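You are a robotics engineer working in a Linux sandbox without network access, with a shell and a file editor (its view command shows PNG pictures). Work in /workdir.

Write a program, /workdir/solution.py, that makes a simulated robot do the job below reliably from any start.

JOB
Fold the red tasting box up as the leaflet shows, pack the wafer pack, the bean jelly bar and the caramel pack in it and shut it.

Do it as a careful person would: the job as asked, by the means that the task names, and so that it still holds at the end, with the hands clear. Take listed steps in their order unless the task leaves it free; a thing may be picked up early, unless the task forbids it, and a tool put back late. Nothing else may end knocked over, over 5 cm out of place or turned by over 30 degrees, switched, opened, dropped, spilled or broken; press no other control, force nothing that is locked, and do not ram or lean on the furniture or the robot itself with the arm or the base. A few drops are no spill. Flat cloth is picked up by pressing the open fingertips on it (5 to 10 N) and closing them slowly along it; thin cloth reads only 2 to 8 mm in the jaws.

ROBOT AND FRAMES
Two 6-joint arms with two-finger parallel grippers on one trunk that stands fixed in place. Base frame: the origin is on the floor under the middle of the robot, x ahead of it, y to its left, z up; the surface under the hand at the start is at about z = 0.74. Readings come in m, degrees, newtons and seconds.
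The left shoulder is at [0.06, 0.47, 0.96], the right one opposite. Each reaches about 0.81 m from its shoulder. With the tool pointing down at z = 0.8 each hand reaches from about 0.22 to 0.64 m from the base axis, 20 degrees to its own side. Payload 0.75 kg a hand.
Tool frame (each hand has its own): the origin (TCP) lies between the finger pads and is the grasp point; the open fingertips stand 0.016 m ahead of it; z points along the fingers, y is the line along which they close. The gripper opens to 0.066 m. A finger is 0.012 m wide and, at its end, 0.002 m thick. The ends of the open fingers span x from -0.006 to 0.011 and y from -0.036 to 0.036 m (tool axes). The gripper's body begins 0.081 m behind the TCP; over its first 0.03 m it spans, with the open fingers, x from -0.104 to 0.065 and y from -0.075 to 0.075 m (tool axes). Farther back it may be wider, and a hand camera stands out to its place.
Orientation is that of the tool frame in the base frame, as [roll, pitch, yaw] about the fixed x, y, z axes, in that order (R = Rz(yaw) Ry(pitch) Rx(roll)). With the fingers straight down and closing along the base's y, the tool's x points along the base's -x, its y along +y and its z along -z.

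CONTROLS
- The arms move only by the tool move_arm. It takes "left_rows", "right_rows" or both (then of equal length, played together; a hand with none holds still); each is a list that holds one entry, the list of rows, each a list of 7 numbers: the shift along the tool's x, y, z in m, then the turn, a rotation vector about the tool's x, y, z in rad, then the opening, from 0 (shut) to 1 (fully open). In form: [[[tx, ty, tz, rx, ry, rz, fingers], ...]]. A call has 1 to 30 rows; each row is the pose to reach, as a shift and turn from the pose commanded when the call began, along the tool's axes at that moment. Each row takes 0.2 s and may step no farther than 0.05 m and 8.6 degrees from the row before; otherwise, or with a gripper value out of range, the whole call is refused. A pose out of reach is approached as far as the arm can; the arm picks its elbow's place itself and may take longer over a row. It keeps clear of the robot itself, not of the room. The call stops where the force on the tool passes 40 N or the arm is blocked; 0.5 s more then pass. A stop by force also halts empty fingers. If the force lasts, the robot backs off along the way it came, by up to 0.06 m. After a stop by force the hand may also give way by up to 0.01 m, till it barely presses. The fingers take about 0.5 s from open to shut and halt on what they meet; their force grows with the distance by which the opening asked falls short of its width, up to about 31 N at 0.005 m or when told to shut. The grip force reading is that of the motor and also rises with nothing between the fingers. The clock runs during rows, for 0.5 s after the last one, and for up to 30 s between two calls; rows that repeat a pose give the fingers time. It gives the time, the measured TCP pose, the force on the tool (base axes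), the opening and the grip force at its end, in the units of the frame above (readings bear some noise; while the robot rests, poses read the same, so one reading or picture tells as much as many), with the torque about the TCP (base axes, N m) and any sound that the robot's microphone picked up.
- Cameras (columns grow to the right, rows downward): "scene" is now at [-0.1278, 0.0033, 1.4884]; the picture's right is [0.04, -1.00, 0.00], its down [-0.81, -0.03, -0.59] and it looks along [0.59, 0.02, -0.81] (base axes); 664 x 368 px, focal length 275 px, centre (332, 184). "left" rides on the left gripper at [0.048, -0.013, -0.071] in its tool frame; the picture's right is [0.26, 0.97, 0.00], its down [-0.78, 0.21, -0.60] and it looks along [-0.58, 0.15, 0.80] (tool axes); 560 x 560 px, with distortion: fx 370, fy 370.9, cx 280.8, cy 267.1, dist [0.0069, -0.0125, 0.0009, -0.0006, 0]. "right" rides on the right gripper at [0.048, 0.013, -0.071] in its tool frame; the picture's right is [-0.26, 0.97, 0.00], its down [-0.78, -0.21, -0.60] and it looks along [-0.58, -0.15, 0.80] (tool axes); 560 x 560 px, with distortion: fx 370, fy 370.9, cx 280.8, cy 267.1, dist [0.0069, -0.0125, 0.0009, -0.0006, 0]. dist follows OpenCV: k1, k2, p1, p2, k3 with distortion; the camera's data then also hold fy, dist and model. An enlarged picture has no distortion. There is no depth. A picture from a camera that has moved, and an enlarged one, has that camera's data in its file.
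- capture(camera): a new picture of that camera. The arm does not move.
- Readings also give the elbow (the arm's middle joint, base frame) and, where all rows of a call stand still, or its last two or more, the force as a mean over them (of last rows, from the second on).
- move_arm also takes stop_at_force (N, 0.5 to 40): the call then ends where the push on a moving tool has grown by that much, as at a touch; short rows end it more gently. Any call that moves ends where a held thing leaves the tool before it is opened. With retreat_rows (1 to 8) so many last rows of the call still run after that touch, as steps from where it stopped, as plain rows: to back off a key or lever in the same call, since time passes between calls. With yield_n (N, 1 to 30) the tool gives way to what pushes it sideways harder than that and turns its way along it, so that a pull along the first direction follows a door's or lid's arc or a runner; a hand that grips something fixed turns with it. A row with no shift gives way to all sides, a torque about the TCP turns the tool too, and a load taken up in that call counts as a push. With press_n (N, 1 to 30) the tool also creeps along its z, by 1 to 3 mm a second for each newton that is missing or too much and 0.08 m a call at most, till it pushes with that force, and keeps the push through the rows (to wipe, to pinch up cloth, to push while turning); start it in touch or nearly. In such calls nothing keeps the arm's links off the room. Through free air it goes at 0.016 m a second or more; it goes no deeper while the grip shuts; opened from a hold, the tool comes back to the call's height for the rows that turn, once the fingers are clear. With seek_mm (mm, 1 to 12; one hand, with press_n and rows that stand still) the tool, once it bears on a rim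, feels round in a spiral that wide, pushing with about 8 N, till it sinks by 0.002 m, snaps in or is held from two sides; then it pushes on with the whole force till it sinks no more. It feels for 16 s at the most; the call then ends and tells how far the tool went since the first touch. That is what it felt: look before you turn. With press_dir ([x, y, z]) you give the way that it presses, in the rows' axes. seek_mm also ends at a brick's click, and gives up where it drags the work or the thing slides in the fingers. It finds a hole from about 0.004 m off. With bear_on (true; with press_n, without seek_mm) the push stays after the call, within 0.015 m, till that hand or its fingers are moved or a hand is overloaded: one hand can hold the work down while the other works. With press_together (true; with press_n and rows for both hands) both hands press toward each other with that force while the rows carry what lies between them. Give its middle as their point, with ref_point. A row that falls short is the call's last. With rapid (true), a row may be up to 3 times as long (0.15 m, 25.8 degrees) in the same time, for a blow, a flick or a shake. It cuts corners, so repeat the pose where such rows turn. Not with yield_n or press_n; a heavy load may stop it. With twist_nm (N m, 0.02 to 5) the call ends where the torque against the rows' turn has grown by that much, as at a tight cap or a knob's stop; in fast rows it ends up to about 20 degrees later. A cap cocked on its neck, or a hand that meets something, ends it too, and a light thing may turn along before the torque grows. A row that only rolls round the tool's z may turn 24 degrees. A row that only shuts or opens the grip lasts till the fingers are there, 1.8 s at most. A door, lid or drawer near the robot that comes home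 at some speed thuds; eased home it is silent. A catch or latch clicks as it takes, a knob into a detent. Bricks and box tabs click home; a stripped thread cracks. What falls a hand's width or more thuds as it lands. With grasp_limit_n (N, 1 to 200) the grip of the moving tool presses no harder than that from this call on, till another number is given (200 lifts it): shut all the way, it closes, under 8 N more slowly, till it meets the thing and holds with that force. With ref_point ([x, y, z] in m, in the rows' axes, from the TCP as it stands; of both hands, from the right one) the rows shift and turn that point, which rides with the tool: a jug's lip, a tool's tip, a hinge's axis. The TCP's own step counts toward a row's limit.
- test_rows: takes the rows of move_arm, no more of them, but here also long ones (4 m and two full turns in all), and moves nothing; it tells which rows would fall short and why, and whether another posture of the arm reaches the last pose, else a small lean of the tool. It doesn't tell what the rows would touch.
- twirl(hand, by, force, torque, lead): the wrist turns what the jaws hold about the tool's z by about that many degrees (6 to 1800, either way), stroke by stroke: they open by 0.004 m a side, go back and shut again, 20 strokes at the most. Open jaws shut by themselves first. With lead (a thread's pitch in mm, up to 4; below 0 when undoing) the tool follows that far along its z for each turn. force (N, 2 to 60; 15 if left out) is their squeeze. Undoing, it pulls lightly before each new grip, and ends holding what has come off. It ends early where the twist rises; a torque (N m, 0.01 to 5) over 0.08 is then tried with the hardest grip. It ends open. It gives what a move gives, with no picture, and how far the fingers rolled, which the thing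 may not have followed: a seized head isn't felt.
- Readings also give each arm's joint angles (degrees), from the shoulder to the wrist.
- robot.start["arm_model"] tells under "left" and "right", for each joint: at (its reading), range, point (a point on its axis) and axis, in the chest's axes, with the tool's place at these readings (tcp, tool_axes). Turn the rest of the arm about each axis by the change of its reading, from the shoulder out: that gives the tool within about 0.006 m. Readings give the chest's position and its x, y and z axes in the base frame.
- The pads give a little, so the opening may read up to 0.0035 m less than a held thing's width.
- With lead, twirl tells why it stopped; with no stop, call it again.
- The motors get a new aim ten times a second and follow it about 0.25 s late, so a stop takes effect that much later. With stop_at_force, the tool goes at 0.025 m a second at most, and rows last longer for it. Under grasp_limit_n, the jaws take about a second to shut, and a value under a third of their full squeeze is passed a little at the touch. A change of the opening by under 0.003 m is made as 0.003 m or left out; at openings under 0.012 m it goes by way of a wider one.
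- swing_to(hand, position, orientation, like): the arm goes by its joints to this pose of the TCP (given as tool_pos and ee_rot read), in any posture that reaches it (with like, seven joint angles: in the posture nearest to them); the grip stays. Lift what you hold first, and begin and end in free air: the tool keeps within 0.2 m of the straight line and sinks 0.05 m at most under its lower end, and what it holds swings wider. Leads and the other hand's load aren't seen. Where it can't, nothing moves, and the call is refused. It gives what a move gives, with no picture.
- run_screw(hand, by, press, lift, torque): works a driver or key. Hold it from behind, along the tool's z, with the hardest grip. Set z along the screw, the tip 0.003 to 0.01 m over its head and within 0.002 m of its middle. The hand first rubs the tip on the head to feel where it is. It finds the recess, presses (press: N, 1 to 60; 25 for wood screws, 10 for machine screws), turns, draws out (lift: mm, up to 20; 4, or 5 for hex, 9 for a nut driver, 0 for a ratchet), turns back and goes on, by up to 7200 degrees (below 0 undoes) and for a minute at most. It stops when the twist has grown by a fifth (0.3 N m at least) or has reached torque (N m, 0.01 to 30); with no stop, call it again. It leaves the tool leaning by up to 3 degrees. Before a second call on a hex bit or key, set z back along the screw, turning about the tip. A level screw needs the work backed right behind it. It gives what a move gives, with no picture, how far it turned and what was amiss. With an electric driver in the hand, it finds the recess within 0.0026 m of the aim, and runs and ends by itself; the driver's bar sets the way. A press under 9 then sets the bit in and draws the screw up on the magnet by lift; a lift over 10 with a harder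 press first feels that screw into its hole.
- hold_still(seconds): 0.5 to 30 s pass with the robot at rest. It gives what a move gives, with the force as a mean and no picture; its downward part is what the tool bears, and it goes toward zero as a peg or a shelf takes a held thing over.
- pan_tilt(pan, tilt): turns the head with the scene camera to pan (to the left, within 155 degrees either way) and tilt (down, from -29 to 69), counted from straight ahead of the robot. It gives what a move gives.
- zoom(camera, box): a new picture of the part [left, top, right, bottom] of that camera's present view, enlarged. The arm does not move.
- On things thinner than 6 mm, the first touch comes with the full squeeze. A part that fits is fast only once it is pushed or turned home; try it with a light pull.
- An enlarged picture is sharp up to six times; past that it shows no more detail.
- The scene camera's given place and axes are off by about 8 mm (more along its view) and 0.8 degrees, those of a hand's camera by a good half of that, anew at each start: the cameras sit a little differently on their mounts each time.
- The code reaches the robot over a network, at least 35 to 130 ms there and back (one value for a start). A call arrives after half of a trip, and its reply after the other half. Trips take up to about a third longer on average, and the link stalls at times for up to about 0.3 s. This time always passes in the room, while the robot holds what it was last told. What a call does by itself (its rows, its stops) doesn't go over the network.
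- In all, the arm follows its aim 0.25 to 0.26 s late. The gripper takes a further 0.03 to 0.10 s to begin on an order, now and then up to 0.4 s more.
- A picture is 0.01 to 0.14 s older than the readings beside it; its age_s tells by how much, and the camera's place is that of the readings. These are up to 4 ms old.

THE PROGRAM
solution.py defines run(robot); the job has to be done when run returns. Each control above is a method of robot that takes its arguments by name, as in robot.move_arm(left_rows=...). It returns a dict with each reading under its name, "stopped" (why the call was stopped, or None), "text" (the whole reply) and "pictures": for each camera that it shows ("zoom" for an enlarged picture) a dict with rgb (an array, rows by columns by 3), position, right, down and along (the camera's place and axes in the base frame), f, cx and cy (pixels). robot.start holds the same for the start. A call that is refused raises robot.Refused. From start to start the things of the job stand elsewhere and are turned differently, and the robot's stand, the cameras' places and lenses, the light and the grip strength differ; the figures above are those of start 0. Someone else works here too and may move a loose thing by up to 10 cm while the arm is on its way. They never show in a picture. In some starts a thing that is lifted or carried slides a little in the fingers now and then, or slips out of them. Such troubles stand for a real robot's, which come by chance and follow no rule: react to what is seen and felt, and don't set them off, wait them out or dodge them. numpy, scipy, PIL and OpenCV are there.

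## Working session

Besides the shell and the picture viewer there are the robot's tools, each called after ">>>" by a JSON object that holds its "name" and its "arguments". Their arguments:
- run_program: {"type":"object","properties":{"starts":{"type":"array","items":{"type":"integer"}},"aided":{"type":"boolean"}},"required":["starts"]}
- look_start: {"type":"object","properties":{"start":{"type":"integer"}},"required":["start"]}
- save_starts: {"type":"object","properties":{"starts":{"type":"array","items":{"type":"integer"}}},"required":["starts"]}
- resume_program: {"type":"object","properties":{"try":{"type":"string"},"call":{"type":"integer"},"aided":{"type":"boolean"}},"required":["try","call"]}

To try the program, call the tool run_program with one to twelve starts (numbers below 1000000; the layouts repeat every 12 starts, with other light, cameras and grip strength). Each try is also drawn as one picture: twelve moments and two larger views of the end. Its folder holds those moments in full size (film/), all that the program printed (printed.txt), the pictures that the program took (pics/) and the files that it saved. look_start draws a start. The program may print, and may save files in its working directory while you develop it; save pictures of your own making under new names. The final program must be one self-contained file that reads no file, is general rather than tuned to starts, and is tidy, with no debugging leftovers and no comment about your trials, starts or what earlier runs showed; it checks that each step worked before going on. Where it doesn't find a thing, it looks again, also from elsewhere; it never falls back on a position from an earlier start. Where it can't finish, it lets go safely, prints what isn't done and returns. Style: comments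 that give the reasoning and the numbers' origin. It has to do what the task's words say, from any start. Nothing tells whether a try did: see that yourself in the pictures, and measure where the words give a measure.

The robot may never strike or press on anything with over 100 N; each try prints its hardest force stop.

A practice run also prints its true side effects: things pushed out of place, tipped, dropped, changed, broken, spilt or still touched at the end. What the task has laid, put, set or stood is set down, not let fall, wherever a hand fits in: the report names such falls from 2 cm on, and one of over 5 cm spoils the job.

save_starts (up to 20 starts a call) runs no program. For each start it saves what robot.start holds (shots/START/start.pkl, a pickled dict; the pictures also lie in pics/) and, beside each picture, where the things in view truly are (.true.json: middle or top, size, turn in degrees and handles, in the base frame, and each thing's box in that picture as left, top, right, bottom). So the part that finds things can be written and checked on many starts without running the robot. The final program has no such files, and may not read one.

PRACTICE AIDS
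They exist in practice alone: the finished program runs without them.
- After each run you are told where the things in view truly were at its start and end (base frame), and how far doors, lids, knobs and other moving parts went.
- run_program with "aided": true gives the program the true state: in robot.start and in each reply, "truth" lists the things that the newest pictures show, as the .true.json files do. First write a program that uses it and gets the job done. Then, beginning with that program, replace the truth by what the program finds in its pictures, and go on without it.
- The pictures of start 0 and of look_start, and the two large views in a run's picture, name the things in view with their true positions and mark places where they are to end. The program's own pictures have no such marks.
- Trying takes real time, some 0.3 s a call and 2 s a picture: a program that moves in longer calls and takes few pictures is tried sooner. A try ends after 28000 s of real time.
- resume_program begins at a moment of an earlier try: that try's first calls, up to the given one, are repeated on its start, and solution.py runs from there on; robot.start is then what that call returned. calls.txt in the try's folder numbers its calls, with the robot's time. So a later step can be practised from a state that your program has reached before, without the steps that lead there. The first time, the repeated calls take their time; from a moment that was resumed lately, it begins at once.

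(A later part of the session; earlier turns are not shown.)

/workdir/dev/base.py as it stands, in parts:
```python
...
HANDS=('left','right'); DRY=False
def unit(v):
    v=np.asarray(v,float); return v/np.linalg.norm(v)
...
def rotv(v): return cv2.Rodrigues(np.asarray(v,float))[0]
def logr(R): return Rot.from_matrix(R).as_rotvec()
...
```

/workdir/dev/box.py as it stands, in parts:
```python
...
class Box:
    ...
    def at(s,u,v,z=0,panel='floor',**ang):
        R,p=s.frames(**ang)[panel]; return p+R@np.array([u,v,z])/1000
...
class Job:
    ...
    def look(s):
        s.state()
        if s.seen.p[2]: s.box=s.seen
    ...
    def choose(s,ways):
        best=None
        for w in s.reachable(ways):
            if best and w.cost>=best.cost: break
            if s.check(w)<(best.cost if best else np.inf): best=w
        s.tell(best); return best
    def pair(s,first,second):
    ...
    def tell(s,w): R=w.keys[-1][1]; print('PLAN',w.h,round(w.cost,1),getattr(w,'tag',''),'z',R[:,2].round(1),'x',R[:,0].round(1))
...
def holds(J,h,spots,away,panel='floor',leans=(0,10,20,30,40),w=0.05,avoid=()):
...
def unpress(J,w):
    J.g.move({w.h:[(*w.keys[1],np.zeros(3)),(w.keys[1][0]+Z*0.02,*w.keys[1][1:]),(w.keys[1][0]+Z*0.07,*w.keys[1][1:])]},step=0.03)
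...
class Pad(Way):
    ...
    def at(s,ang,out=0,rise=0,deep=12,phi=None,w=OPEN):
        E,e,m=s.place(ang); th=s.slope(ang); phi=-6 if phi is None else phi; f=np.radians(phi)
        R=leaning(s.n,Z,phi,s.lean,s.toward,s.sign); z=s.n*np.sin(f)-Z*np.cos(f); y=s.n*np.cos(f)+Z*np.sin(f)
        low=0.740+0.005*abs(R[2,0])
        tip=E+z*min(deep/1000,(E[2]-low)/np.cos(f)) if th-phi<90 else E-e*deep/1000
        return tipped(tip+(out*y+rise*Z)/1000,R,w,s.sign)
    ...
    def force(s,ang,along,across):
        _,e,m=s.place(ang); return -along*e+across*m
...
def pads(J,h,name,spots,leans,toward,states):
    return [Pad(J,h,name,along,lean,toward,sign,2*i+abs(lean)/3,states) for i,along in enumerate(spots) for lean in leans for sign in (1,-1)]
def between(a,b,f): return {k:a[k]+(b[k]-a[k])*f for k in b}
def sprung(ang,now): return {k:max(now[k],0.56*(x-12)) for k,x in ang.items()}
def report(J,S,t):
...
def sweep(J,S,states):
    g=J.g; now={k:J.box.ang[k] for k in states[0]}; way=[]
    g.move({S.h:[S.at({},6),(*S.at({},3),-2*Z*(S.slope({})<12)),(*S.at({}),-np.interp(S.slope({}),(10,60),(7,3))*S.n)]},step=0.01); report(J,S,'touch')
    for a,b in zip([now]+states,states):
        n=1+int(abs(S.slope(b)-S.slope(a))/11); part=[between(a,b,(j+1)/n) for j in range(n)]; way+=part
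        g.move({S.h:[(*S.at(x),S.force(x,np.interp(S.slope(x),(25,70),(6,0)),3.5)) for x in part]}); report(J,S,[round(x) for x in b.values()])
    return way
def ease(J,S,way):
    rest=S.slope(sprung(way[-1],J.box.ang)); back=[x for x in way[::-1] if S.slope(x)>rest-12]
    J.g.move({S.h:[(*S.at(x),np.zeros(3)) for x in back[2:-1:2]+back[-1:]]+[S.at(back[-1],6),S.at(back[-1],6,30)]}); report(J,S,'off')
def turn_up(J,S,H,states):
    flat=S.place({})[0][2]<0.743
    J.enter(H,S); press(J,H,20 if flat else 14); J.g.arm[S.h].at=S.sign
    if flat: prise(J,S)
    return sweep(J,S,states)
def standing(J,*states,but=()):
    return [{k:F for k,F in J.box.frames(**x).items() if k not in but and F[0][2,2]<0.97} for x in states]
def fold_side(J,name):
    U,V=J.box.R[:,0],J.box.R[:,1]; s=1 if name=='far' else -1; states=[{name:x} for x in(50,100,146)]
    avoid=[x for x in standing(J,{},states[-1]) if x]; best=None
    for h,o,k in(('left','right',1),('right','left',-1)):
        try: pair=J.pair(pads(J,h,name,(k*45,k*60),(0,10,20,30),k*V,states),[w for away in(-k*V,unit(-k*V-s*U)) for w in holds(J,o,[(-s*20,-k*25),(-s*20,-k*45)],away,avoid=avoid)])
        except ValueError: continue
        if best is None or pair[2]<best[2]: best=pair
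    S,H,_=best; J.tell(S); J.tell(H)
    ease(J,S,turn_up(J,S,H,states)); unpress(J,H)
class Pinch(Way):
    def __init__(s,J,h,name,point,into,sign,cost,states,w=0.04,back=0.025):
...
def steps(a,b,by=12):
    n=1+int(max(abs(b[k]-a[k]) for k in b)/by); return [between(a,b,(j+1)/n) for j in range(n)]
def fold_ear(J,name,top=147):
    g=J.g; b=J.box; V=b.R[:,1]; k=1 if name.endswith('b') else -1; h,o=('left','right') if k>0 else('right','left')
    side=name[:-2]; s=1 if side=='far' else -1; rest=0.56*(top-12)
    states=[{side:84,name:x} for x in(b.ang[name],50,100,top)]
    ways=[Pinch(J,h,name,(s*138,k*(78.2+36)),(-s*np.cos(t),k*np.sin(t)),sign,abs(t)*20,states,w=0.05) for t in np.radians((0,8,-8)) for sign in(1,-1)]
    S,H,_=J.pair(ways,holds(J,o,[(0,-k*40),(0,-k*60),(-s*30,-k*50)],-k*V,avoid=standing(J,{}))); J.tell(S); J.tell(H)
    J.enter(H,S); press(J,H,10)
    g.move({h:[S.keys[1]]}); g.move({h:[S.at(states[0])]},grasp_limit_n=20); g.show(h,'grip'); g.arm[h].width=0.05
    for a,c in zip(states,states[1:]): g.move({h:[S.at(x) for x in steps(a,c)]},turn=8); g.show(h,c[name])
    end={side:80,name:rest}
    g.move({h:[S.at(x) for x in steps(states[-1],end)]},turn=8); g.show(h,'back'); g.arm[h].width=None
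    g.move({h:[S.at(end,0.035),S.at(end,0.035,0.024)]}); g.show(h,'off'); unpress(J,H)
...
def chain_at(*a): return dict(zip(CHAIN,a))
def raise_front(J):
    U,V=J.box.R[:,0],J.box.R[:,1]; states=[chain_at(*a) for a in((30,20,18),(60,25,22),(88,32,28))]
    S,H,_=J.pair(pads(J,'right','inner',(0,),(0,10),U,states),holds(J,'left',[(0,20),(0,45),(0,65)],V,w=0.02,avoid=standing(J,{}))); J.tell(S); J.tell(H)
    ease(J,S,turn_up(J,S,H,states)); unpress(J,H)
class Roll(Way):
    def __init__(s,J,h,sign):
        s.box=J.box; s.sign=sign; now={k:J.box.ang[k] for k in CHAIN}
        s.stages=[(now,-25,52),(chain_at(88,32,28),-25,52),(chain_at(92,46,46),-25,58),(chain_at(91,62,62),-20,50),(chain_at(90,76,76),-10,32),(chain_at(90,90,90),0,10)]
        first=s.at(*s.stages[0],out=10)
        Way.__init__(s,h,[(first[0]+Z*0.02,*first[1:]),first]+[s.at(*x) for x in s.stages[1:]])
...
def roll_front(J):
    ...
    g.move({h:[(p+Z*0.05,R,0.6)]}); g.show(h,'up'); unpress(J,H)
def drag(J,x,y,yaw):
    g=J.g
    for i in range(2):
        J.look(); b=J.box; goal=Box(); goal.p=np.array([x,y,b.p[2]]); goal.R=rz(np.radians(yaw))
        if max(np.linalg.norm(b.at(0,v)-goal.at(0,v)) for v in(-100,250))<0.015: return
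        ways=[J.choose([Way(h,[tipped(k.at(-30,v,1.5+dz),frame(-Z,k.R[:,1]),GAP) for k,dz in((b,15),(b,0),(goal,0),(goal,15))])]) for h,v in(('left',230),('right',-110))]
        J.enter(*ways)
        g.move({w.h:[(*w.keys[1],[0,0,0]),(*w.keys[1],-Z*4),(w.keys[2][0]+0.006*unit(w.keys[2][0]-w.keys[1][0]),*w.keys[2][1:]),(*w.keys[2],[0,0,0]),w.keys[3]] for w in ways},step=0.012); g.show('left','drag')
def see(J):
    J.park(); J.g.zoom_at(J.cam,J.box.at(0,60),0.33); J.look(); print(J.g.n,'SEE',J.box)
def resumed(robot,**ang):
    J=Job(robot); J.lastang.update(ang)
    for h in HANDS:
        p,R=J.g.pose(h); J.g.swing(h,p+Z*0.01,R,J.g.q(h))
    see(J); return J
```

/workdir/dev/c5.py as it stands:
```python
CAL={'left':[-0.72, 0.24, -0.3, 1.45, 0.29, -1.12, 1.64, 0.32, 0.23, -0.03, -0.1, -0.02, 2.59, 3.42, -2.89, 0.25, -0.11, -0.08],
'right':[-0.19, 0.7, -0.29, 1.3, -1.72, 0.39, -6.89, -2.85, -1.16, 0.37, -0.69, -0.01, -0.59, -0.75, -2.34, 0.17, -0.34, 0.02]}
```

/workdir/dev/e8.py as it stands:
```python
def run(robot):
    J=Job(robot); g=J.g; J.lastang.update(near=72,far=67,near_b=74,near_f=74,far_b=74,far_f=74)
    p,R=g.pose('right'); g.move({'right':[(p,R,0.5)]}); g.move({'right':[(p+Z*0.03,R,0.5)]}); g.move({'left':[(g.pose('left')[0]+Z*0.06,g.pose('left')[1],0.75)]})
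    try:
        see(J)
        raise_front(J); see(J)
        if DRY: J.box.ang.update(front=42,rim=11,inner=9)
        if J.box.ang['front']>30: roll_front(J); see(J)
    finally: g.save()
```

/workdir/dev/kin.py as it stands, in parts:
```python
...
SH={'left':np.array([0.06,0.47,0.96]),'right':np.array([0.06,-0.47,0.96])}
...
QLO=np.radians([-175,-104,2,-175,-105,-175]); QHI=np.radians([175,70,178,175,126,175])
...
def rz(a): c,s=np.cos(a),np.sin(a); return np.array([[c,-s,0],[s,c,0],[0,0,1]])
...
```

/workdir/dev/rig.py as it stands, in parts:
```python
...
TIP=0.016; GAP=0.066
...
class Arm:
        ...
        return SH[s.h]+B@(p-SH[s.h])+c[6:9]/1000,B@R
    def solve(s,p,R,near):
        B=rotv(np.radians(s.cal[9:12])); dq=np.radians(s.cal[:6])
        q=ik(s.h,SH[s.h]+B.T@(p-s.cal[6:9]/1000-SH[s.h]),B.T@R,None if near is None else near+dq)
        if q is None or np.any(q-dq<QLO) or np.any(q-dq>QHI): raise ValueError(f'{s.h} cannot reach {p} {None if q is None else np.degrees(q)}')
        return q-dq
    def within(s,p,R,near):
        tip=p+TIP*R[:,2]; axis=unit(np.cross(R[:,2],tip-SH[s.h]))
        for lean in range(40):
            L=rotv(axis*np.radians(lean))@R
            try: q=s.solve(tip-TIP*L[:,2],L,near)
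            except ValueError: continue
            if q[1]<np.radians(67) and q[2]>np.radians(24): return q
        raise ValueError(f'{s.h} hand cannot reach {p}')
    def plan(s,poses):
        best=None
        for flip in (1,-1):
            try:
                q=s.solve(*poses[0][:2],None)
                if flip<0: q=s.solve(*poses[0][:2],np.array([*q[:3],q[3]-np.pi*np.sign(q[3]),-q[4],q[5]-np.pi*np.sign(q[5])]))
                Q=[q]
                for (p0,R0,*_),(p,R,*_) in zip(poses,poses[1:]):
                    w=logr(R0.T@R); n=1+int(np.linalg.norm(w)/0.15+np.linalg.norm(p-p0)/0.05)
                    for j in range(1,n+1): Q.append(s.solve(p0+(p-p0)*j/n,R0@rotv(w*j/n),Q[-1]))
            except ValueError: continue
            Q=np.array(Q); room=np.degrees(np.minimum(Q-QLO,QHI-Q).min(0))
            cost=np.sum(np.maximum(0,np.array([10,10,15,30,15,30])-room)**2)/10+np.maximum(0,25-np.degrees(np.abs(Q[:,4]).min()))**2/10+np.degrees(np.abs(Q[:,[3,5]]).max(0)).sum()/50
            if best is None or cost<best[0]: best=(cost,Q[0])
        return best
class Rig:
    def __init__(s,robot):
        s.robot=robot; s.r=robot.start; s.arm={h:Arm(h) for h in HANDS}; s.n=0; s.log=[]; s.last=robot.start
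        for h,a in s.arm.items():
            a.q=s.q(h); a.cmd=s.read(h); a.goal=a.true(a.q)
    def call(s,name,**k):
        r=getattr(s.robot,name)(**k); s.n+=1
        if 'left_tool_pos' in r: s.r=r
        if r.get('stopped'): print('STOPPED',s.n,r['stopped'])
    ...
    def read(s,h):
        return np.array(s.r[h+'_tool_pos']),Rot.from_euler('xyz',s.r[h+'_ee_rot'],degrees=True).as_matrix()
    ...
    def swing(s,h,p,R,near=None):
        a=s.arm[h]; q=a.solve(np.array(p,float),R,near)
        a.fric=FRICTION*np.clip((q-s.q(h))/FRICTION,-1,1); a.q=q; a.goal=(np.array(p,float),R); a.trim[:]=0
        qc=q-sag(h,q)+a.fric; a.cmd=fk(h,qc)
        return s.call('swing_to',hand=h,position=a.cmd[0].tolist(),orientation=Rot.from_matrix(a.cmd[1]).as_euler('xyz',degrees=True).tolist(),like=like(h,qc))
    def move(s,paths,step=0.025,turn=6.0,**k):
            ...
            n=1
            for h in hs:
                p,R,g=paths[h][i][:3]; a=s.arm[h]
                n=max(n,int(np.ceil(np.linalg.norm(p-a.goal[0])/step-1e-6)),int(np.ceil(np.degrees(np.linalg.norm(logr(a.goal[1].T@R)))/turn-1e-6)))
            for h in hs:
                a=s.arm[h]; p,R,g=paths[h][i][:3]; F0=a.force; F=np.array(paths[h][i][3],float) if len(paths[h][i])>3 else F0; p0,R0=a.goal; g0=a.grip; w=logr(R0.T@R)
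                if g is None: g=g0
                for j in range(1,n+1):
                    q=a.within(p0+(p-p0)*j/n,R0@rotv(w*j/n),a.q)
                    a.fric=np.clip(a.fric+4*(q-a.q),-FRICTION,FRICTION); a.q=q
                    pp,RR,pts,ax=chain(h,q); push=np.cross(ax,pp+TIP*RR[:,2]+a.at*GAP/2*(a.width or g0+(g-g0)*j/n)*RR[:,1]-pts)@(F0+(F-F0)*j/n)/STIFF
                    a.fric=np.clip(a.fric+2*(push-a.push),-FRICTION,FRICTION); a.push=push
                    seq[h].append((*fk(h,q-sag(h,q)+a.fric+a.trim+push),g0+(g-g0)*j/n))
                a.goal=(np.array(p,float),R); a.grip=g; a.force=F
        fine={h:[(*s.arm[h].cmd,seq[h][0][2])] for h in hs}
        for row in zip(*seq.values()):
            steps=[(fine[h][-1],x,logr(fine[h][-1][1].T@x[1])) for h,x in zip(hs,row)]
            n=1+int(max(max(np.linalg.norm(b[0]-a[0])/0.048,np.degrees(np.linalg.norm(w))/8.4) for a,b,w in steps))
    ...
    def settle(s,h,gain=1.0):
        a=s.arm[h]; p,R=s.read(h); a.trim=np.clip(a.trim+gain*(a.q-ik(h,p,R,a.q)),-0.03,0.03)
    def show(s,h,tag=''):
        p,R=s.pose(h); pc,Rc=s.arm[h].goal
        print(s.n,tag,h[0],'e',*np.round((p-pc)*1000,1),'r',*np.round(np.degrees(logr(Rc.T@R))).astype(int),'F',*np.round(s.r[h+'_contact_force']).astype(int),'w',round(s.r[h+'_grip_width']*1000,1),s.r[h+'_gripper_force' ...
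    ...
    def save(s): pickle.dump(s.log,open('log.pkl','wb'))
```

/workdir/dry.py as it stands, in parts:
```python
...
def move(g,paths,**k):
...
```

View /tmp/m.png

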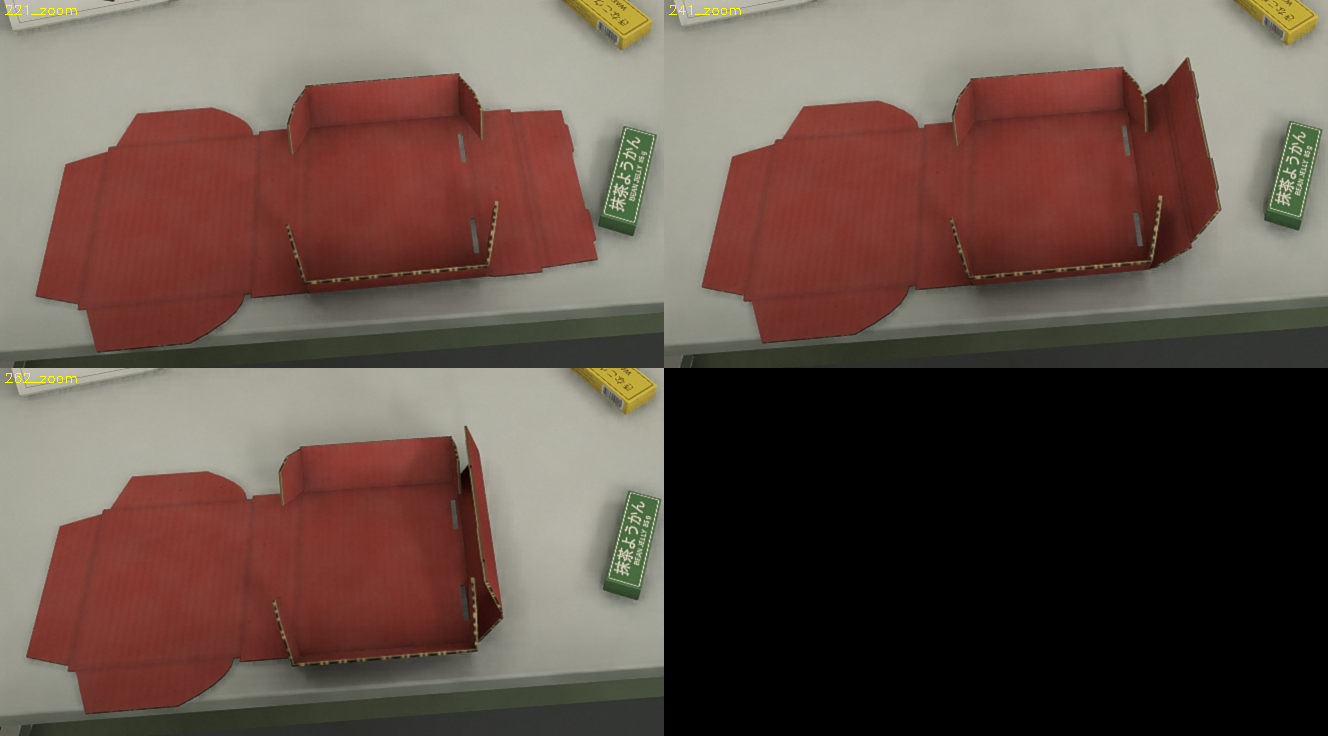

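```bash
cd /workdir
cat > dev/e9.py <<'E'
def run(robot):
    J=resumed(robot,near=72,far=67,near_b=-4,near_f=-4); g=J.g; name='near'
    try:
        U,V=J.box.R[:,0],J.box.R[:,1]; s=-1; states=[{name:x} for x in(100,142)]; k=1
        S,H,_=J.pair(pads(J,'left',name,(20,45),(0,10,20),k*V,states),[w for away in(-k*V,unit(-k*V-s*U)) for w in holds(J,'right',[(-s*30,-k*45),(-s*30,-k*60)],away,avoid=standing(J,{}))])
        J.tell(S); J.tell(H)
        way=turn_up(J,S,H,states)
        for a,N in ((148,8),(154,12),(160,16),(165,20),(168,24),(170,28)):
            x={name:a}; g.move({S.h:[(*S.at(x),S.force(x,0,N))]*2}); g.show(S.h,N); way.append(x)
        ease(J,S,way); unpress(J,H); see(J)
    finally: g.save()
E
./mk box.py c5.py e9.py && python3 dry.py 5 034 24 | cut -c1-150
```

```text
PLAN gap 18 9
PLAN left 0.6 (20, 0) z [ 0.1  0.  -1. ] x [-0.1  1.   0. ]
PLAN right 6.8 (30, -45, 40) z [-0.1  0.6 -0.8] x [-0.1  0.8  0.6]
tight {}
left min [-63. -23.  75.  -2.  54.   1.] max [  1.  47. 127.   8.  76.  26.]
right min [  6. -21.  78.  -2.  42.   5.] max [ 40.  51. 125.  54.  78.  94.]
dry ok
```

>>> {"name": "resume_program", "arguments": {"try": "034_start5", "call": 95, "aided": true}}

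```text
start 5: the program ran to its end; ended at 168 s after 26 calls; force stops 0; side effects: none; picture: runs/037_start5/film.png
truly, at the start (base frame, m): red tasting box middle [0.399, 0.015, 0.741], turned -6.0 degrees; wafer pack middle [0.604, -0.246, 0.75], turned 32.0 degrees; red tasting box inside top [0.399, 0.017, 0.743], turned -6.0 degrees; bean jelly bar middle [0.367, -0.227, 0.75], turned -24.0 degrees; caramel pack middle [0.348, 0.454, 0.749], turned -6.0 degrees; red tasting box inner wall middle [0.383, -0.146, 0.741], turned to 0.0 degrees (shut 90.0, open 0.0); red tasting box wall top middle [0.385, -0.118, 0.741], turned to -0.0 degrees (shut 90.0, open 0.0); red tasting box front wall middle [0.388, -0.091, 0.741], turned to -0.0 degrees (shut 90.0, open 0.0); red tasting box left front ear middle [0.273, -0.08, 0.741], turned to -0.0 degrees (shut 90.0, open 0.0); red tasting box right front ear middle [0.504, -0.104, 0.741], turned to -0.0 degrees (shut 90.0, open 0.0); red tasting box left back ear middle [0.295, 0.132, 0.741], turned to 0.0 degrees (shut 90.0, open 0.0); red tasting box back wall middle [0.41, 0.121, 0.741], turned to -0.0 degrees (shut 90.0, open 0.0); red tasting box left lid wing middle [0.316, 0.235, 0.741], turned to 0.0 degrees (shut 90.0, open 0.0); red tasting box lid middle [0.421, 0.221, 0.741], turned to 0.0 degrees (shut 90.0, open 0.0); red tasting box left side middle [0.284, 0.027, 0.741], turned to 0.0 degrees (shut 90.0, open 0.0); red tasting box right side middle [0.515, 0.003, 0.741], turned to 0.0 degrees (shut 90.0, open 0.0)
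truly, at the end (base frame, m): red tasting box middle [0.396, 0.026, 0.741], turned 5.0 degrees; wafer pack middle [0.604, -0.246, 0.75], turned 32.0 degrees; red tasting box inside top [0.396, 0.028, 0.743], turned 5.0 degrees; bean jelly bar middle [0.367, -0.227, 0.75], turned -24.0 degrees; caramel pack middle [0.348, 0.454, 0.749], turned -6.0 degrees; short divider middle [0.307, -0.47, 0.762], turned -90.0 degrees; short divider middle [0.343, -0.47, 0.762], turned -90.0 degrees; short divider middle [0.379, -0.47, 0.762], turned -90.0 degrees; short divider stand middle [0.343, -0.47, 0.748], turned -90.0 degrees; red tasting box lid flap middle [0.372, 0.329, 0.742], turned to 0.1 degrees (shut 90.0, open 0.0); clear cover middle [0.52, -0.47, 0.775], turned -90.0 degrees; red tasting box left lid wing middle [0.274, 0.227, 0.742], turned to 0.1 degrees (shut 90.0, open 0.0); red tasting box lid middle [0.38, 0.233, 0.742], turned to -0.1 degrees (shut 90.0, open 0.0); red tasting box right lid wing middle [0.485, 0.244, 0.742], turned to 0.1 degrees (shut 90.0, open 0.0); long divider middle [0.317, -0.76, 0.762], turned -90.0 degrees; long divider middle [0.353, -0.76, 0.762], turned -90.0 degrees
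truly, parts that move: red tasting box inner wall turns from 90 (shut) to 0 (open) degrees: 0 at the start, 0 to 0 on the way, 0 at the end; red tasting box wall top turns from 90 (shut) to 0 (open) degrees: -0 at the start, -0 to -0 on the way, -0 at the end; red tasting box front wall turns from 90 (shut) to 0 (open) degrees: -0 at the start, -0 to 0.1 on the way, 0.1 at the end; red tasting box left front ear turns from 90 (shut) to 0 (open) degrees: -0 at the start, -78.9 to -0 on the way, -42 at the end; red tasting box right front ear turns from 90 (shut) to 0 (open) degrees: -0 at the start, -0.1 to -0 on the way, -0.1 at the end; red tasting box left back ear turns from 90 (shut) to 0 (open) degrees: 0 at the start, -78.9 to 0 on the way, -42.1 at the end; red tasting box back wall turns from 90 (shut) to 0 (open) degrees: -0 at the start, -0 to 0.2 on the way, 0.1 at the end; red tasting box left lid wing turns from 90 (shut) to 0 (open) degrees: 0 at the start, 0 to 0.1 on the way, 0.1 at the end
6 SEE 397,27,4.9 far=67 near=72 near_b=-4 near_f=-4
PLAN gap 18 9
PLAN left 0.6 (20, 0) z [ 0.1  0.  -1. ] x [-0.1  1.   0. ]
PLAN right 6.8 (30, -45, 40) z [-0.1  0.6 -0.8] x [-0.1  0.8  0.6]
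11 touch r-12.2 ov2.8 f 0.5 e 11 2 3 396,27,4.7 far=67 near=87 near_b=-4 near_f=-4
12 [100] r-9.7 ov2.8 f 0.6 e 8 3 1 396,27,4.7 far=67 near=113 near_b=-4 near_f=-4
13 [142] r-10.1 ov2.4 f 1.5 e 0 0 2 396,27,4.7 far=67 near=140 near_b=-9 near_f=-10
14 8 l e 0.2 -0.7 2.7 r -1 1 1 F -11 5 13 w 45.6 3.1 396,27,4.7 far=67 near=144 near_b=-21 near_f=-21
15 12 l e 0.1 -0.8 3.5 r -1 1 2 F -11 3 16 w 45.8 4.2 397,27,4.7 far=67 near=150 near_b=-36 near_f=-36
16 16 l e 1.6 -0.7 0.3 r -2 1 2 F -8 -2 18 w 45.6 2.9 397,26,4.6 far=67 near=160 near_b=-76 near_f=-76
17 20 l e 0.8 -1.0 2.8 r -2 1 2 F -12 4 24 w 45.3 1.9 396,26,4.6 far=67 near=161 near_b=-79 near_f=-79
18 24 l e 0.5 -1.0 4.3 r -2 1 2 F -13 6 30 w 45.3 1.6 396,26,4.6 far=67 near=162 near_b=-79 near_f=-79
19 28 l e 0.4 -1.1 5.4 r -2 0 2 F -11 3 35 w 45.3 2.5 397,26,4.6 far=67 near=162 near_b=-79 near_f=-79
20 off r15.1 ov16.3 f 0.1 e 1 1 -1 396,26,4.6 far=67 near=93 near_b=-42 near_f=-42
26 SEE 396,26,4.6 far=67 near=93 near_b=-42 near_f=-42
```

```bash
cd /workdir
cat > dev/e9.py <<'E'
def run(robot):
    J=resumed(robot,near=72,far=67,near_b=-4,near_f=-4); g=J.g; name='near'
    try:
        U,V=J.box.R[:,0],J.box.R[:,1]; s=-1; states=[{name:x} for x in(100,138)]; k=1
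        S,H,_=J.pair(pads(J,'left',name,(20,45),(0,10,20),k*V,states),[w for away in(-k*V,unit(-k*V-s*U)) for w in holds(J,'right',[(-s*30,-k*45),(-s*30,-k*60)],away,avoid=standing(J,{}))])
        way=turn_up(J,S,H,states)
        for t in (5,30,30):
            g.call('hold_still',seconds=t); g.show(S.h,t)
            ease(J,S,way); J.look()
            way=sweep(J,S,states)
        for i in range(3):
            ease(J,S,way); J.look()
            way=sweep(J,S,states[1:])
        ease(J,S,way); unpress(J,H); see(J)
    finally: g.save()
E
./mk box.py c5.py e9.py && python3 dry.py 5 034 24 | cut -c1-150
```

```text
PLAN gap 19 8
tight {}
left min [-63. -23.  77.  -2.  54.   1.] max [  1.  42. 127.   7.  76.  25.]
right min [  6. -21.  78.  -2.  42.   5.] max [ 40.  51. 125.  54.  78.  94.]
dry ok
```

>>> {"name": "resume_program", "arguments": {"try": "034_start5", "call": 95, "aided": true}}

```text
start 5: the program ran to its end; ended at 261 s after 44 calls; force stops 0; side effects: none; picture: runs/038_start5/film.png
truly, at the start (base frame, m): red tasting box middle [0.399, 0.015, 0.741], turned -6.0 degrees; wafer pack middle [0.604, -0.246, 0.75], turned 32.0 degrees; red tasting box inside top [0.399, 0.017, 0.743], turned -6.0 degrees; bean jelly bar middle [0.367, -0.227, 0.75], turned -24.0 degrees; caramel pack middle [0.348, 0.454, 0.749], turned -6.0 degrees; red tasting box inner wall middle [0.383, -0.146, 0.741], turned to 0.0 degrees (shut 90.0, open 0.0); red tasting box wall top middle [0.385, -0.118, 0.741], turned to -0.0 degrees (shut 90.0, open 0.0); red tasting box front wall middle [0.388, -0.091, 0.741], turned to -0.0 degrees (shut 90.0, open 0.0); red tasting box left front ear middle [0.273, -0.08, 0.741], turned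 to -0.0 degrees (shut 90.0, open 0.0); red tasting box right front ear middle [0.504, -0.104, 0.741], turned to -0.0 degrees (shut 90.0, open 0.0); red tasting box left back ear middle [0.295, 0.132, 0.741], turned to 0.0 degrees (shut 90.0, open 0.0); red tasting box back wall middle [0.41, 0.121, 0.741], turned to -0.0 degrees (shut 90.0, open 0.0); red tasting box left lid wing middle [0.316, 0.235, 0.741], turned to 0.0 degrees (shut 90.0, open 0.0); red tasting box lid middle [0.421, 0.221, 0.741], turned to 0.0 degrees (shut 90.0, open 0.0); red tasting box left side middle [0.284, 0.027, 0.741], turned to 0.0 degrees (shut 90.0, open 0.0); red tasting box right side middle [0.515, 0.003, 0.741], turned to 0.0 degrees (shut 90.0, open 0.0)
truly, at the end (base frame, m): red tasting box middle [0.397, 0.024, 0.741], turned 4.0 degrees; wafer pack middle [0.604, -0.246, 0.75], turned 32.0 degrees; red tasting box inside top [0.396, 0.026, 0.743], turned 4.0 degrees; bean jelly bar middle [0.367, -0.227, 0.75], turned -24.0 degrees; caramel pack middle [0.348, 0.454, 0.749], turned -6.0 degrees; short divider middle [0.307, -0.47, 0.762], turned -90.0 degrees; short divider middle [0.343, -0.47, 0.762], turned -90.0 degrees; short divider middle [0.379, -0.47, 0.762], turned -90.0 degrees; short divider stand middle [0.343, -0.47, 0.748], turned -90.0 degrees; red tasting box lid flap middle [0.373, 0.327, 0.742], turned to 0.1 degrees (shut 90.0, open 0.0); clear cover middle [0.52, -0.47, 0.775], turned -90.0 degrees; red tasting box left lid wing middle [0.275, 0.226, 0.742], turned to 0.1 degrees (shut 90.0, open 0.0); red tasting box lid middle [0.381, 0.231, 0.741], turned to 0.0 degrees (shut 90.0, open 0.0); red tasting box right lid wing middle [0.486, 0.242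, 0.742], turned to 0.1 degrees (shut 90.0, open 0.0); long divider middle [0.317, -0.76, 0.762], turned -90.0 degrees; long divider middle [0.353, -0.76, 0.762], turned -90.0 degrees
truly, parts that move: red tasting box inner wall turns from 90 (shut) to 0 (open) degrees: 0 at the start, 0 to 0 on the way, 0 at the end; red tasting box wall top turns from 90 (shut) to 0 (open) degrees: -0 at the start, -0.1 to -0 on the way, -0.1 at the end; red tasting box front wall turns from 90 (shut) to 0 (open) degrees: -0 at the start, -0 to 0.1 on the way, 0.1 at the end; red tasting box left front ear turns from 90 (shut) to 0 (open) degrees: -0 at the start, -14.6 to -0 on the way, -3.9 at the end; red tasting box right front ear turns from 90 (shut) to 0 (open) degrees: -0 at the start, -0.1 to -0 on the way, -0.1 at the end; red tasting box left back ear turns from 90 (shut) to 0 (open) degrees: 0 at the start, -14.6 to 0 on the way, -3.9 at the end; red tasting box back wall turns from 90 (shut) to 0 (open) degrees: -0 at the start, -0 to -0 on the way, -0 at the end; red tasting box left lid wing turns from 90 (shut) to 0 (open) degrees: 0 at the start, 0 to 0.1 on the way, 0.1 at the end
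6 SEE 397,27,4.9 far=67 near=72 near_b=-4 near_f=-4
PLAN gap 19 8
11 touch r-12.6 ov2.9 f 1.1 e 11 1 3 396,27,4.7 far=67 near=88 near_b=-4 near_f=-4
12 [100] r-9.6 ov3.0 f 1.2 e 8 2 0 396,27,4.7 far=67 near=114 near_b=-4 near_f=-4
13 [138] r-8.9 ov2.3 f 1.1 e 2 1 2 396,27,4.7 far=67 near=138 near_b=-7 near_f=-7
14 5 l e 2.7 0.5 1.1 r -1 1 1 F -9 10 6 w 45.2 1.8 397,26,4.7 far=67 near=140 near_b=-11 near_f=-11
15 off r16.8 ov2.6 f 0.0 e 1 -1 -1 396,26,4.6 far=67 near=80 near_b=-4 near_f=-4
16 touch r-12.1 ov2.9 f 0.4 e 12 2 3 396,26,4.6 far=67 near=90 near_b=-4 near_f=-4
17 [100] r-7.5 ov2.7 f 1.1 e 10 3 2 396,26,4.6 far=67 near=115 near_b=-4 near_f=-4
18 [138] r-7.7 ov2.3 f 1.1 e 3 1 2 396,26,4.6 far=67 near=139 near_b=-7 near_f=-8
19 30 l e 3.6 -0.0 1.1 r -1 0 0 F -5 3 6 w 45.1 1.4 396,25,4.5 far=67 near=141 near_b=-13 near_f=-13
20 off r17.0 ov0.4 f 0.1 e -1 -1 -1 396,25,4.5 far=67 near=83 near_b=-4 near_f=-4
21 touch r-12.7 ov2.8 f 0.1 e 12 3 3 396,25,4.5 far=67 near=90 near_b=-4 near_f=-4
22 [100] r-8.0 ov2.8 f 0.9 e 10 4 2 396,25,4.5 far=67 near=115 near_b=-4 near_f=-4
23 [138] r-8.4 ov2.3 f 1.3 e 2 2 2 396,25,4.5 far=67 near=138 near_b=-7 near_f=-7
24 30 l e 3.8 1.0 0.5 r -1 0 0 F -5 4 6 w 45.1 1.8 397,24,4.4 far=67 near=141 near_b=-15 near_f=-15
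25 off r17.9 ov-0.1 f 0.1 e 0 -1 0 397,24,4.4 far=67 near=84 near_b=-4 near_f=-4
26 touch r-12.8 ov2.9 f 0.4 e 11 4 2 397,24,4.4 far=67 near=88 near_b=-4 near_f=-4
27 [100] r-8.4 ov2.7 f 1.1 e 10 3 1 397,24,4.4 far=67 near=115 near_b=-4 near_f=-4
28 [138] r-8.6 ov2.1 f 1.3 e 2 1 2 397,24,4.4 far=67 near=138 near_b=-7 near_f=-7
29 off r16.6 ov-0.5 f 0.1 e 0 -1 -1 397,24,4.4 far=67 near=84 near_b=-4 near_f=-4
30 touch r-13.1 ov2.7 f 0.6 e 13 1 2 397,24,4.4 far=67 near=90 near_b=-4 near_f=-4
31 [138] r-8.7 ov2.0 f 1.6 e 2 0 1 397,24,4.4 far=67 near=139 near_b=-8 near_f=-8
32 off r16.8 ov-2.4 f 0.0 e 1 -2 -1 397,24,4.4 far=67 near=84 near_b=-4 near_f=-4
33 touch r-12.6 ov2.6 f 0.9 e 13 4 3 397,24,4.4 far=67 near=91 near_b=-4 near_f=-4
34 [138] r-9.6 ov2.4 f 1.4 e 1 1 1 397,24,4.4 far=67 near=139 near_b=-8 near_f=-8
35 off r16.2 ov-1.0 f 0.1 e -1 -1 -1 397,24,4.4 far=67 near=84 near_b=-4 near_f=-4
36 touch r-12.9 ov2.8 f 0.5 e 12 3 2 397,24,4.4 far=67 near=89 near_b=-4 near_f=-4
37 [138] r-8.7 ov2.2 f 0.6 e 2 1 2 397,24,4.4 far=67 near=138 near_b=-7 near_f=-7
38 off r16.4 ov-1.2 f 0.0 e -1 1 -1 397,24,4.4 far=67 near=84 near_b=-4 near_f=-4
44 SEE 397,24,4.4 far=67 near=84 near_b=-4 near_f=-4
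```

```bash
cd /workdir
python3 - <<'E'
s=open('dev/box.py').read()
s=s.replace("""    ease(J,S,turn_up(J,S,H,states)); unpress(J,H)
class Pinch""","""    way=turn_up(J,S,H,states); x={name:148}
    J.g.move({S.h:[(*S.at(x),S.force(x,0,8))]}); J.g.call('hold_still',seconds=12); J.g.show(S.h,'dwell')
    ease(J,S,way); unpress(J,H)
class Pinch""")
s=s.replace("for x in(50,100,146)]","for x in(50,100,142) if x>J.box.ang[name]]")
s=s.replace("def sprung(ang,now): return {k:max(now[k],0.56*(x-12))","def sprung(ang,now): return {k:max(now[k],0.58*(x-12))")
s=s.replace("rest=0.56*(top-12)\n    states=[{side:84","rest=0.63*(top-12)\n    states=[{side:85")
s=s.replace("    end={side:80,name:rest}\n","    g.call('hold_still',seconds=8); end={side:85,name:rest}\n")
s=s.replace("(chain_at(88,32,28),-25,52),(chain_at(92,46,46),-25,58),(chain_at(91,62,62),-20,50)","(chain_at(84,32,28),-25,52),(chain_at(86,46,46),-25,58),(chain_at(88,62,62),-20,50)")
s=s.replace("g.move({h:[S.at(x) for x in steps(a,c)]},turn=8); g.show(h,c[name])","g.move({h:[S.at(x) for x in steps(a,c)]},turn=8)").replace("; g.show(h,'grip')","").replace("; g.show(h,'back')","")
open('dev/box.py','w').write(s)
open('dev/e8.py','w').write('''def run(robot):
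    J=resumed(robot,near=84,far=67,near_b=-4,near_f=-4); g=J.g
    try:
        drag(J,0.372,0.015,0); see(J)
        if DRY: J.box.p[:2]=0.372,0.015; J.box.R=np.eye(3); J.look=lambda:None
        fold_side(J,'far'); see(J)
        for e in ('near_b','far_b','near_f','far_f'):
            fold_ear(J,e); J.look()
        see(J)
        raise_front(J); see(J)
        if DRY: J.box.ang.update(front=42,rim=11,inner=9)
        if J.box.ang['front']>30: roll_front(J); see(J)
    finally: g.save()
''')
E
./mk box.py c5.py e8.py && python3 dry.py 5 038 44 | cut -c1-150 | tail
```

```text
PLAN gap 20 9
PLAN right 1.3 (0, 0) z [ 0.  -0.3 -1. ] x [-1.  0.  0.]
PLAN left 7.9 (0, 45, 30) z [-0.  -0.5 -0.9] x [ 0.  -0.9  0.5]
PLAN gap 28 9
PLAN right 1.8  z [-0. -0. -1.] x [-1.  0.  0.]
PLAN left 6.9 (0, 30, 40) z [-0.  -0.6 -0.8] x [ 0.  -0.8  0.6]
tight {}
left min [ -62.  -23.   48.  -80.   28. -158.] max [  1.  56. 127.   5.  78.  54.]
right min [  6. -21.  29. -12.  28. -48.] max [ 63.  65. 125.  72.  99. 159.]
dry ok
```

>>> {"name": "resume_program", "arguments": {"try": "038_start5", "call": 139, "aided": true}}

```text
start 5: the program crashed; ended at 420 s after 74 calls; force stops 0; side effects: none; picture: runs/039_start5/film.png
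truly, at the start (base frame, m): red tasting box middle [0.399, 0.015, 0.741], turned -6.0 degrees; wafer pack middle [0.604, -0.246, 0.75], turned 32.0 degrees; red tasting box inside top [0.399, 0.017, 0.743], turned -6.0 degrees; bean jelly bar middle [0.367, -0.227, 0.75], turned -24.0 degrees; caramel pack middle [0.348, 0.454, 0.749], turned -6.0 degrees; red tasting box inner wall middle [0.383, -0.146, 0.741], turned to 0.0 degrees (shut 90.0, open 0.0); red tasting box wall top middle [0.385, -0.118, 0.741], turned to -0.0 degrees (shut 90.0, open 0.0); red tasting box front wall middle [0.388, -0.091, 0.741], turned to -0.0 degrees (shut 90.0, open 0.0); red tasting box left front ear middle [0.273, -0.08, 0.741], turned to -0.0 degrees (shut 90.0, open 0.0); red tasting box right front ear middle [0.504, -0.104, 0.741], turned to -0.0 degrees (shut 90.0, open 0.0); red tasting box left back ear middle [0.295, 0.132, 0.741], turned to 0.0 degrees (shut 90.0, open 0.0); red tasting box back wall middle [0.41, 0.121, 0.741], turned to -0.0 degrees (shut 90.0, open 0.0); red tasting box left lid wing middle [0.316, 0.235, 0.741], turned to 0.0 degrees (shut 90.0, open 0.0); red tasting box lid middle [0.421, 0.221, 0.741], turned to 0.0 degrees (shut 90.0, open 0.0); red tasting box left side middle [0.284, 0.027, 0.741], turned to 0.0 degrees (shut 90.0, open 0.0); red tasting box right side middle [0.515, 0.003, 0.741], turned to 0.0 degrees (shut 90.0, open 0.0)
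truly, at the end (base frame, m): red tasting box middle [0.379, 0.018, 0.741], turned 3.0 degrees; wafer pack middle [0.604, -0.246, 0.75], turned 32.0 degrees; red tasting box inside top [0.379, 0.02, 0.743], turned 3.0 degrees; bean jelly bar middle [0.367, -0.227, 0.75], turned -24.0 degrees; caramel pack middle [0.348, 0.454, 0.749], turned -6.0 degrees; red tasting box left front ear middle [0.318, -0.066, 0.769], turned to 84.7 degrees (shut 90.0, open 0.0); red tasting box left back ear middle [0.307, 0.096, 0.769], turned to 82.9 degrees (shut 90.0, open 0.0); red tasting box front wall middle [0.385, -0.088, 0.742], turned to 0.4 degrees (shut 90.0, open 0.0); red tasting box right back ear middle [0.441, 0.103, 0.769], turned to 84.9 degrees (shut 90.0, open 0.0); red tasting box left side middle [0.285, 0.013, 0.766], turned to 83.9 degrees (shut 90.0, open 0.0); red tasting box back wall middle [0.373, 0.125, 0.742], turned to 0.0 degrees (shut 90.0, open 0.0); red tasting box wall top middle [0.386, -0.115, 0.742], turned to -0.1 degrees (shut 90.0, open 0.0); red tasting box inner wall middle [0.388, -0.143, 0.742], turned to 0.1 degrees (shut 90.0, open 0.0); red tasting box right side middle [0.473, 0.024, 0.766], turned to 84.3 degrees (shut 90.0, open 0.0); red tasting box right front ear middle [0.485, -0.082, 0.765], turned to -12.2 degrees (shut 90.0, open 0.0); red tasting box lid middle [0.367, 0.225, 0.742], turned to -0.0 degrees (shut 90.0, open 0.0)
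truly, parts that move: red tasting box inner wall turns from 90 (shut) to 0 (open) degrees: 0 at the start, 0 to 0.1 on the way, 0.1 at the end; red tasting box wall top turns from 90 (shut) to 0 (open) degrees: -0 at the start, -0.1 to -0 on the way, -0.1 at the end; red tasting box front wall turns from 90 (shut) to 0 (open) degrees: -0 at the start, -0 to 0.5 on the way, 0.4 at the end; red tasting box left front ear turns from 90 (shut) to 0 (open) degrees: -0 at the start, -14.6 to 146.4 on the way, 84.7 at the end; red tasting box right front ear turns from 90 (shut) to 0 (open) degrees: -0 at the start, -27.9 to -0 on the way, -12.2 at the end; red tasting box left back ear turns from 90 (shut) to 0 (open) degrees: 0 at the start, -14.6 to 146.3 on the way, 82.9 at the end; red tasting box back wall turns from 90 (shut) to 0 (open) degrees: -0 at the start, -0.5 to 0.1 on the way, 0 at the end; red tasting box left lid wing turns from 90 (shut) to 0 (open) degrees: 0 at the start, 0 to 0.1 on the way, 0.1 at the end
touch r-20.9 ov3.6 f 0.5 e -11 -3 -5 382,17,2.0 far=78 near=83 near_b=-4 near_f=-4
21 [100] r-15.7 ov3.7 f 2.3 e -7 -2 -5 382,17,2.1 far=114 near=83 near_b=-4 near_f=-4
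22 [142] r-12.7 ov3.9 f 2.0 e 3 1 3 382,17,2.1 far=135 near=83 near_b=-4 near_f=-4
24 dwell l e -1.4 2.9 1.2 r 1 0 -1 F 9 -1 8 w 46.4 3.0 380,18,3.0 far=146 near=83 far_b=-28 near_b=-4 far_f=-28 near_f=-4
25 off r12.6 ov18.7 f 0.0 e -2 0 -4 380,18,3.2 far=87 near=83 far_b=-12 near_b=-4 far_f=-12 near_f=-4
31 SEE 381,18,3.3 far=87 near=83 far_b=-12 near_b=-4 far_f=-12 near_f=-4
PLAN gap 19 38
PLAN left 29.1 ((-138, 114.2), (np.float64(1.0), np.float64(0.0)), -1) z [ 0.1  0.  -1. ] x [-0.6  0.8 -0. ]
PLAN right 8.8 (0, -60, 40) z [-0.   0.6 -0.8] x [-0.   0.8  0.6]
43 off l e 0.9 0.7 -0.1 r 0 0 -1 F 0 0 -5 w 35.0 0.1 380,18,3.3 far=87 near=84 far_b=-12 near_b=85 far_f=-12 near_f=-4
PLAN gap 22 8
PLAN left 2.2 ((138, 114.2), (np.float64(-1.0), np.float64(0.0)), -1) z [-0.1 -0.  -1. ] x [-0.5 -0.9  0. ]
PLAN right 5.8 (0, -40, 30) z [-0.   0.5 -0.9] x [-0.   0.9  0.5]
58 off l e 1.0 -1.3 -1.8 r 0 0 0 F 0 -1 -6 w 35.1 0.1 380,18,3.3 far=84 near=84 far_b=86 near_b=85 far_f=-12 near_f=-4
PLAN gap 13 50
PLAN right 21.1 ((-138, -114.2), (np.float64(0.9902680687415704), np.float64(-0.13917310096006544)), 1) z [ 0.2  0.1 -1. ] x [-0.5 -0.9 -0.2]
PLAN left 16.6 (0, 40, 20) z [ 0.  -0.3 -0.9] x [ 0.1 -0.9  0.3]
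73 off r e 3.2 -0.6 -2.6 r 0 0 0 F 6 9 -4 w 35.0 0.0 379,19,3.2 far=84 near=84 far_b=85 near_b=83 far_f=-12 near_f=85
Traceback (most recent call last):
  File "solution.py", line 510, in run
    fold_ear(J,e); J.look()
    ~~~~~~~~^^^^^
  File "solution.py", line 448, in fold_ear
    S,H,_=J.pair(ways,holds(J,o,[(0,-k*40),(0,-k*60),(-s*30,-k*50)],-k*V,avoid=standing(J,{}))); J.tell(S); J.tell(H)
          ~~~~~~^^^^^^^^^^^^^^^^^^^^^^^^^^^^^^^^^^^^^^^^^^^^^^^^^^^^^^^^^^^^^^^^^^^^^^^^^^^^^^^
  File "solution.py", line 329, in pair
    for _,a,b in sorted(((a.cost+b.cost,a,b) for a in s.reachable(first) for b in second),key=lambda x:x[0]):
                                                      ~~~~~~~~~~~^^^^^^^
  File "solution.py", line 312, in reachable
    if not out: raise ValueError('no way to reach')
                ^^^^^^^^^^^^^^^^^^^^^^^^^^^^^^^^^^^
ValueError: no way to reach
```

```bash
cd /workdir
python3 - <<'E'
s=open('dev/rig.py').read()
i=s.index("    def within("); j=s.index("class Rig:")
s=s[:i]+'''    def within(s,p,R,near):
        tip=p+TIP*R[:,2]; axis=unit(np.cross(R[:,2],tip-SH[s.h]))
        for lean in range(40):
            L=rotv(axis*np.radians(lean))@R; q=s.solve(tip-TIP*L[:,2],L,near,False)
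            if q is not None and q[1]<np.radians(67) and q[2]>np.radians(24):
                if np.any(q<QLO) or np.any(q>QHI): break
                return q,lean
        raise ValueError(f'{s.h} hand cannot reach {p}')
    def plan(s,poses,most=6):
        best=None
        for flip in (1,-1):
            try:
                q,worst=s.within(*poses[0][:2],None)
                if flip<0: q=s.within(*poses[0][:2],np.array([*q[:3],q[3]-np.pi*np.sign(q[3]),-q[4],q[5]-np.pi*np.sign(q[5])]))[0]
                Q=[q]
                for (p0,R0,*_),(p,R,*_) in zip(poses,poses[1:]):
                    w=logr(R0.T@R); n=1+int(np.linalg.norm(w)/0.15+np.linalg.norm(p-p0)/0.05)
                    for j in range(1,n+1): q,lean=s.within(p0+(p-p0)*j/n,R0@rotv(w*j/n),Q[-1]); Q.append(q); worst=max(worst,lean)
            except ValueError: continue
            Q=np.array(Q); room=np.degrees(np.minimum(Q-QLO,QHI-Q).min(0))
            if worst>most or np.abs(np.diff(Q,axis=0)).max(initial=0)>1: continue
            cost=worst**2+np.sum(np.maximum(0,np.array([10,10,15,20,15,15])-room)**2)/10+np.maximum(0,25-np.degrees(np.abs(Q[:,4]).min()))**2/10+np.degrees(np.abs(Q[:,[3,5]]).max(0)).sum()/50
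            if best is None or cost<best[0]: best=(cost,Q[0])
        return best
'''+s[j:]
s=s.replace("def solve(s,p,R,near):","def solve(s,p,R,near,strict=True):").replace("        if q is None or np.any(q-dq<QLO)","        if not strict: return None if q is None else q-dq\n        if q is None or np.any(q-dq<QLO)")
s=s.replace("q=a.within(p0+(p-p0)*j/n,R0@rotv(w*j/n),a.q)\n","q=a.within(p0+(p-p0)*j/n,R0@rotv(w*j/n),a.q)[0]\n")
s=s.replace("q=a.solve(np.array(p,float),R,near)","q=a.within(np.array(p,float),R,near)[0]")
open('dev/rig.py','w').write(s)
s=open('dev/box.py').read()
s=s.replace("{side:85","{side:88")
i=s.index("def drag(")
s=s[:i]+'''def shift(J,x,y,yaw):
    g=J.g; b=J.box; goal=Box(); goal.p=np.array([x,y,b.p[2]]); goal.R=rz(np.radians(yaw)); ways=[]; up={'near':max(88,b.ang['near'])}
    for h in HANDS:
        for sign in(1,-1):
            S=Pinch(J,h,'near',(-138,0),(1,0),sign,0,[up]); S.box=goal; S.keys+=[S.at(up),S.at(up,0.04),S.at(up,0.04,0.025)]; ways.append(S)
    S=J.choose(ways); J.enter(S); g.move({S.h:[S.keys[1]]}); g.move({S.h:[(*S.keys[1][:2],0)]},grasp_limit_n=20); g.arm[S.h].width=0.05
    g.move({S.h:[S.keys[2]]},step=0.015,turn=4); g.settle(S.h); g.move({S.h:[S.keys[2]]}); g.show(S.h,'shift'); g.arm[S.h].width=None
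    g.move({S.h:S.keys[3:]})
'''+s[i:]
open('dev/box.py','w').write(s)
open('dev/e9.py','w').write('''class Stop(Exception): pass
def run(robot):
    import sys
    J=Job(robot); costs=[]
    def enter(*ways): costs.append(round(sum(w.cost for w in ways))); raise Stop
    J.enter=enter
    for x,y,yaw in ((.372,.01,0),(.36,.01,0),(.36,0,0),(.372,0,-8),(.372,0,8),(.35,0.0,0),(.385,0.0,0)):
        costs.clear()
        for f,ang in ((lambda:fold_side(J,'far'),dict(near=86)),*[((lambda e=e:fold_ear(J,e)),dict(near=86,far=86,**{k:85 for k in done})) for e,done in (('near_b',()),('far_b',('near_b',)),('near_f',('near_b','far_b')),('far_f',('near_b','far_b','near_f')))]):
            J.box=Box(); J.box.p=np.array([x,y,0.7415]); J.box.R=rz(np.radians(yaw)); J.box.ang.update(ang)
            try: f()
            except Stop: pass
            except ValueError: costs.append(None)
        print(x,y,yaw,costs,file=sys.stderr)
''')
E
./mk box.py c5.py e9.py && time python3 dry.py 5 038 44 2>&1 | cut -c1-150 | head -24
```

```text
0.372 0.01 0 [14, 12, 8, 33, 12]
0.36 0.01 0 [13, 13, 8, 30, 12]
0.36 0 0 [14, 13, 8, 31, 12]
0.372 0 -8 [12, 12, 8, 14, 12]
0.372 0 8 [12, 12, 8, 31, 14]
0.35 0.0 0 [13, 14, 8, 29, 12]
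0.385 0.0 0 [16, 12, 8, 31, 12]
PLAN gap 19 14
PLAN gap 25 17
PLAN left 8.5 (45, 20) z [ 0.3 -0.3 -0.9] x [ 0.1  0.9 -0.3]
PLAN right 5.3 (-20, -25, 30) z [-0.   0.5 -0.9] x [ 0.  -0.9 -0.5]
PLAN gap 19 12
PLAN left 6.1 ((-138, 114.2), (np.float64(0.9902680687415704), np.float64(0.13917310096006544)), -1) z [ 0.1 -0.1 -1. ] x [-0.5  0.8 -0.2]
PLAN right 5.9 (0, -40, 30) z [-0.   0.5 -0.9] x [-0.   0.9  0.5]
PLAN gap 21 8
PLAN left 2.1 ((138, 114.2), (np.float64(-1.0), np.float64(0.0)), -1) z [-0.  0. -1.] x [-0.5 -0.8  0. ]
PLAN right 5.9 (0, -40, 30) z [-0.   0.5 -0.9] x [-0.   0.9  0.5]
PLAN gap 20 33
PLAN right 26.6 ((-138, -114.2), (np.float64(0.9902680687415704), np.float64(-0.13917310096006544)), -1) z [ 0.1  0.1 -1. ] x [0.5 0.8 0.2]
PLAN left 6.8 (30, 50, 0) z [ 0. -0. -1.] x [ 0. -1.  0.]
PLAN gap 20 12
PLAN right 5.1 ((138, -114.2), (np.float64(-0.9902680687415704), np.float64(-0.13917310096006544)), 1) z [-0.1  0.1 -1. ] x [-0.5  0.8  0.2]
PLAN left 6.9 (-30, 50, 0) z [ 0. -0. -1.] x [ 0. -1.  0.]
PLAN gap 20 13
real	0m20.156s
user	0m20.292s
sys	0m0.036s
```

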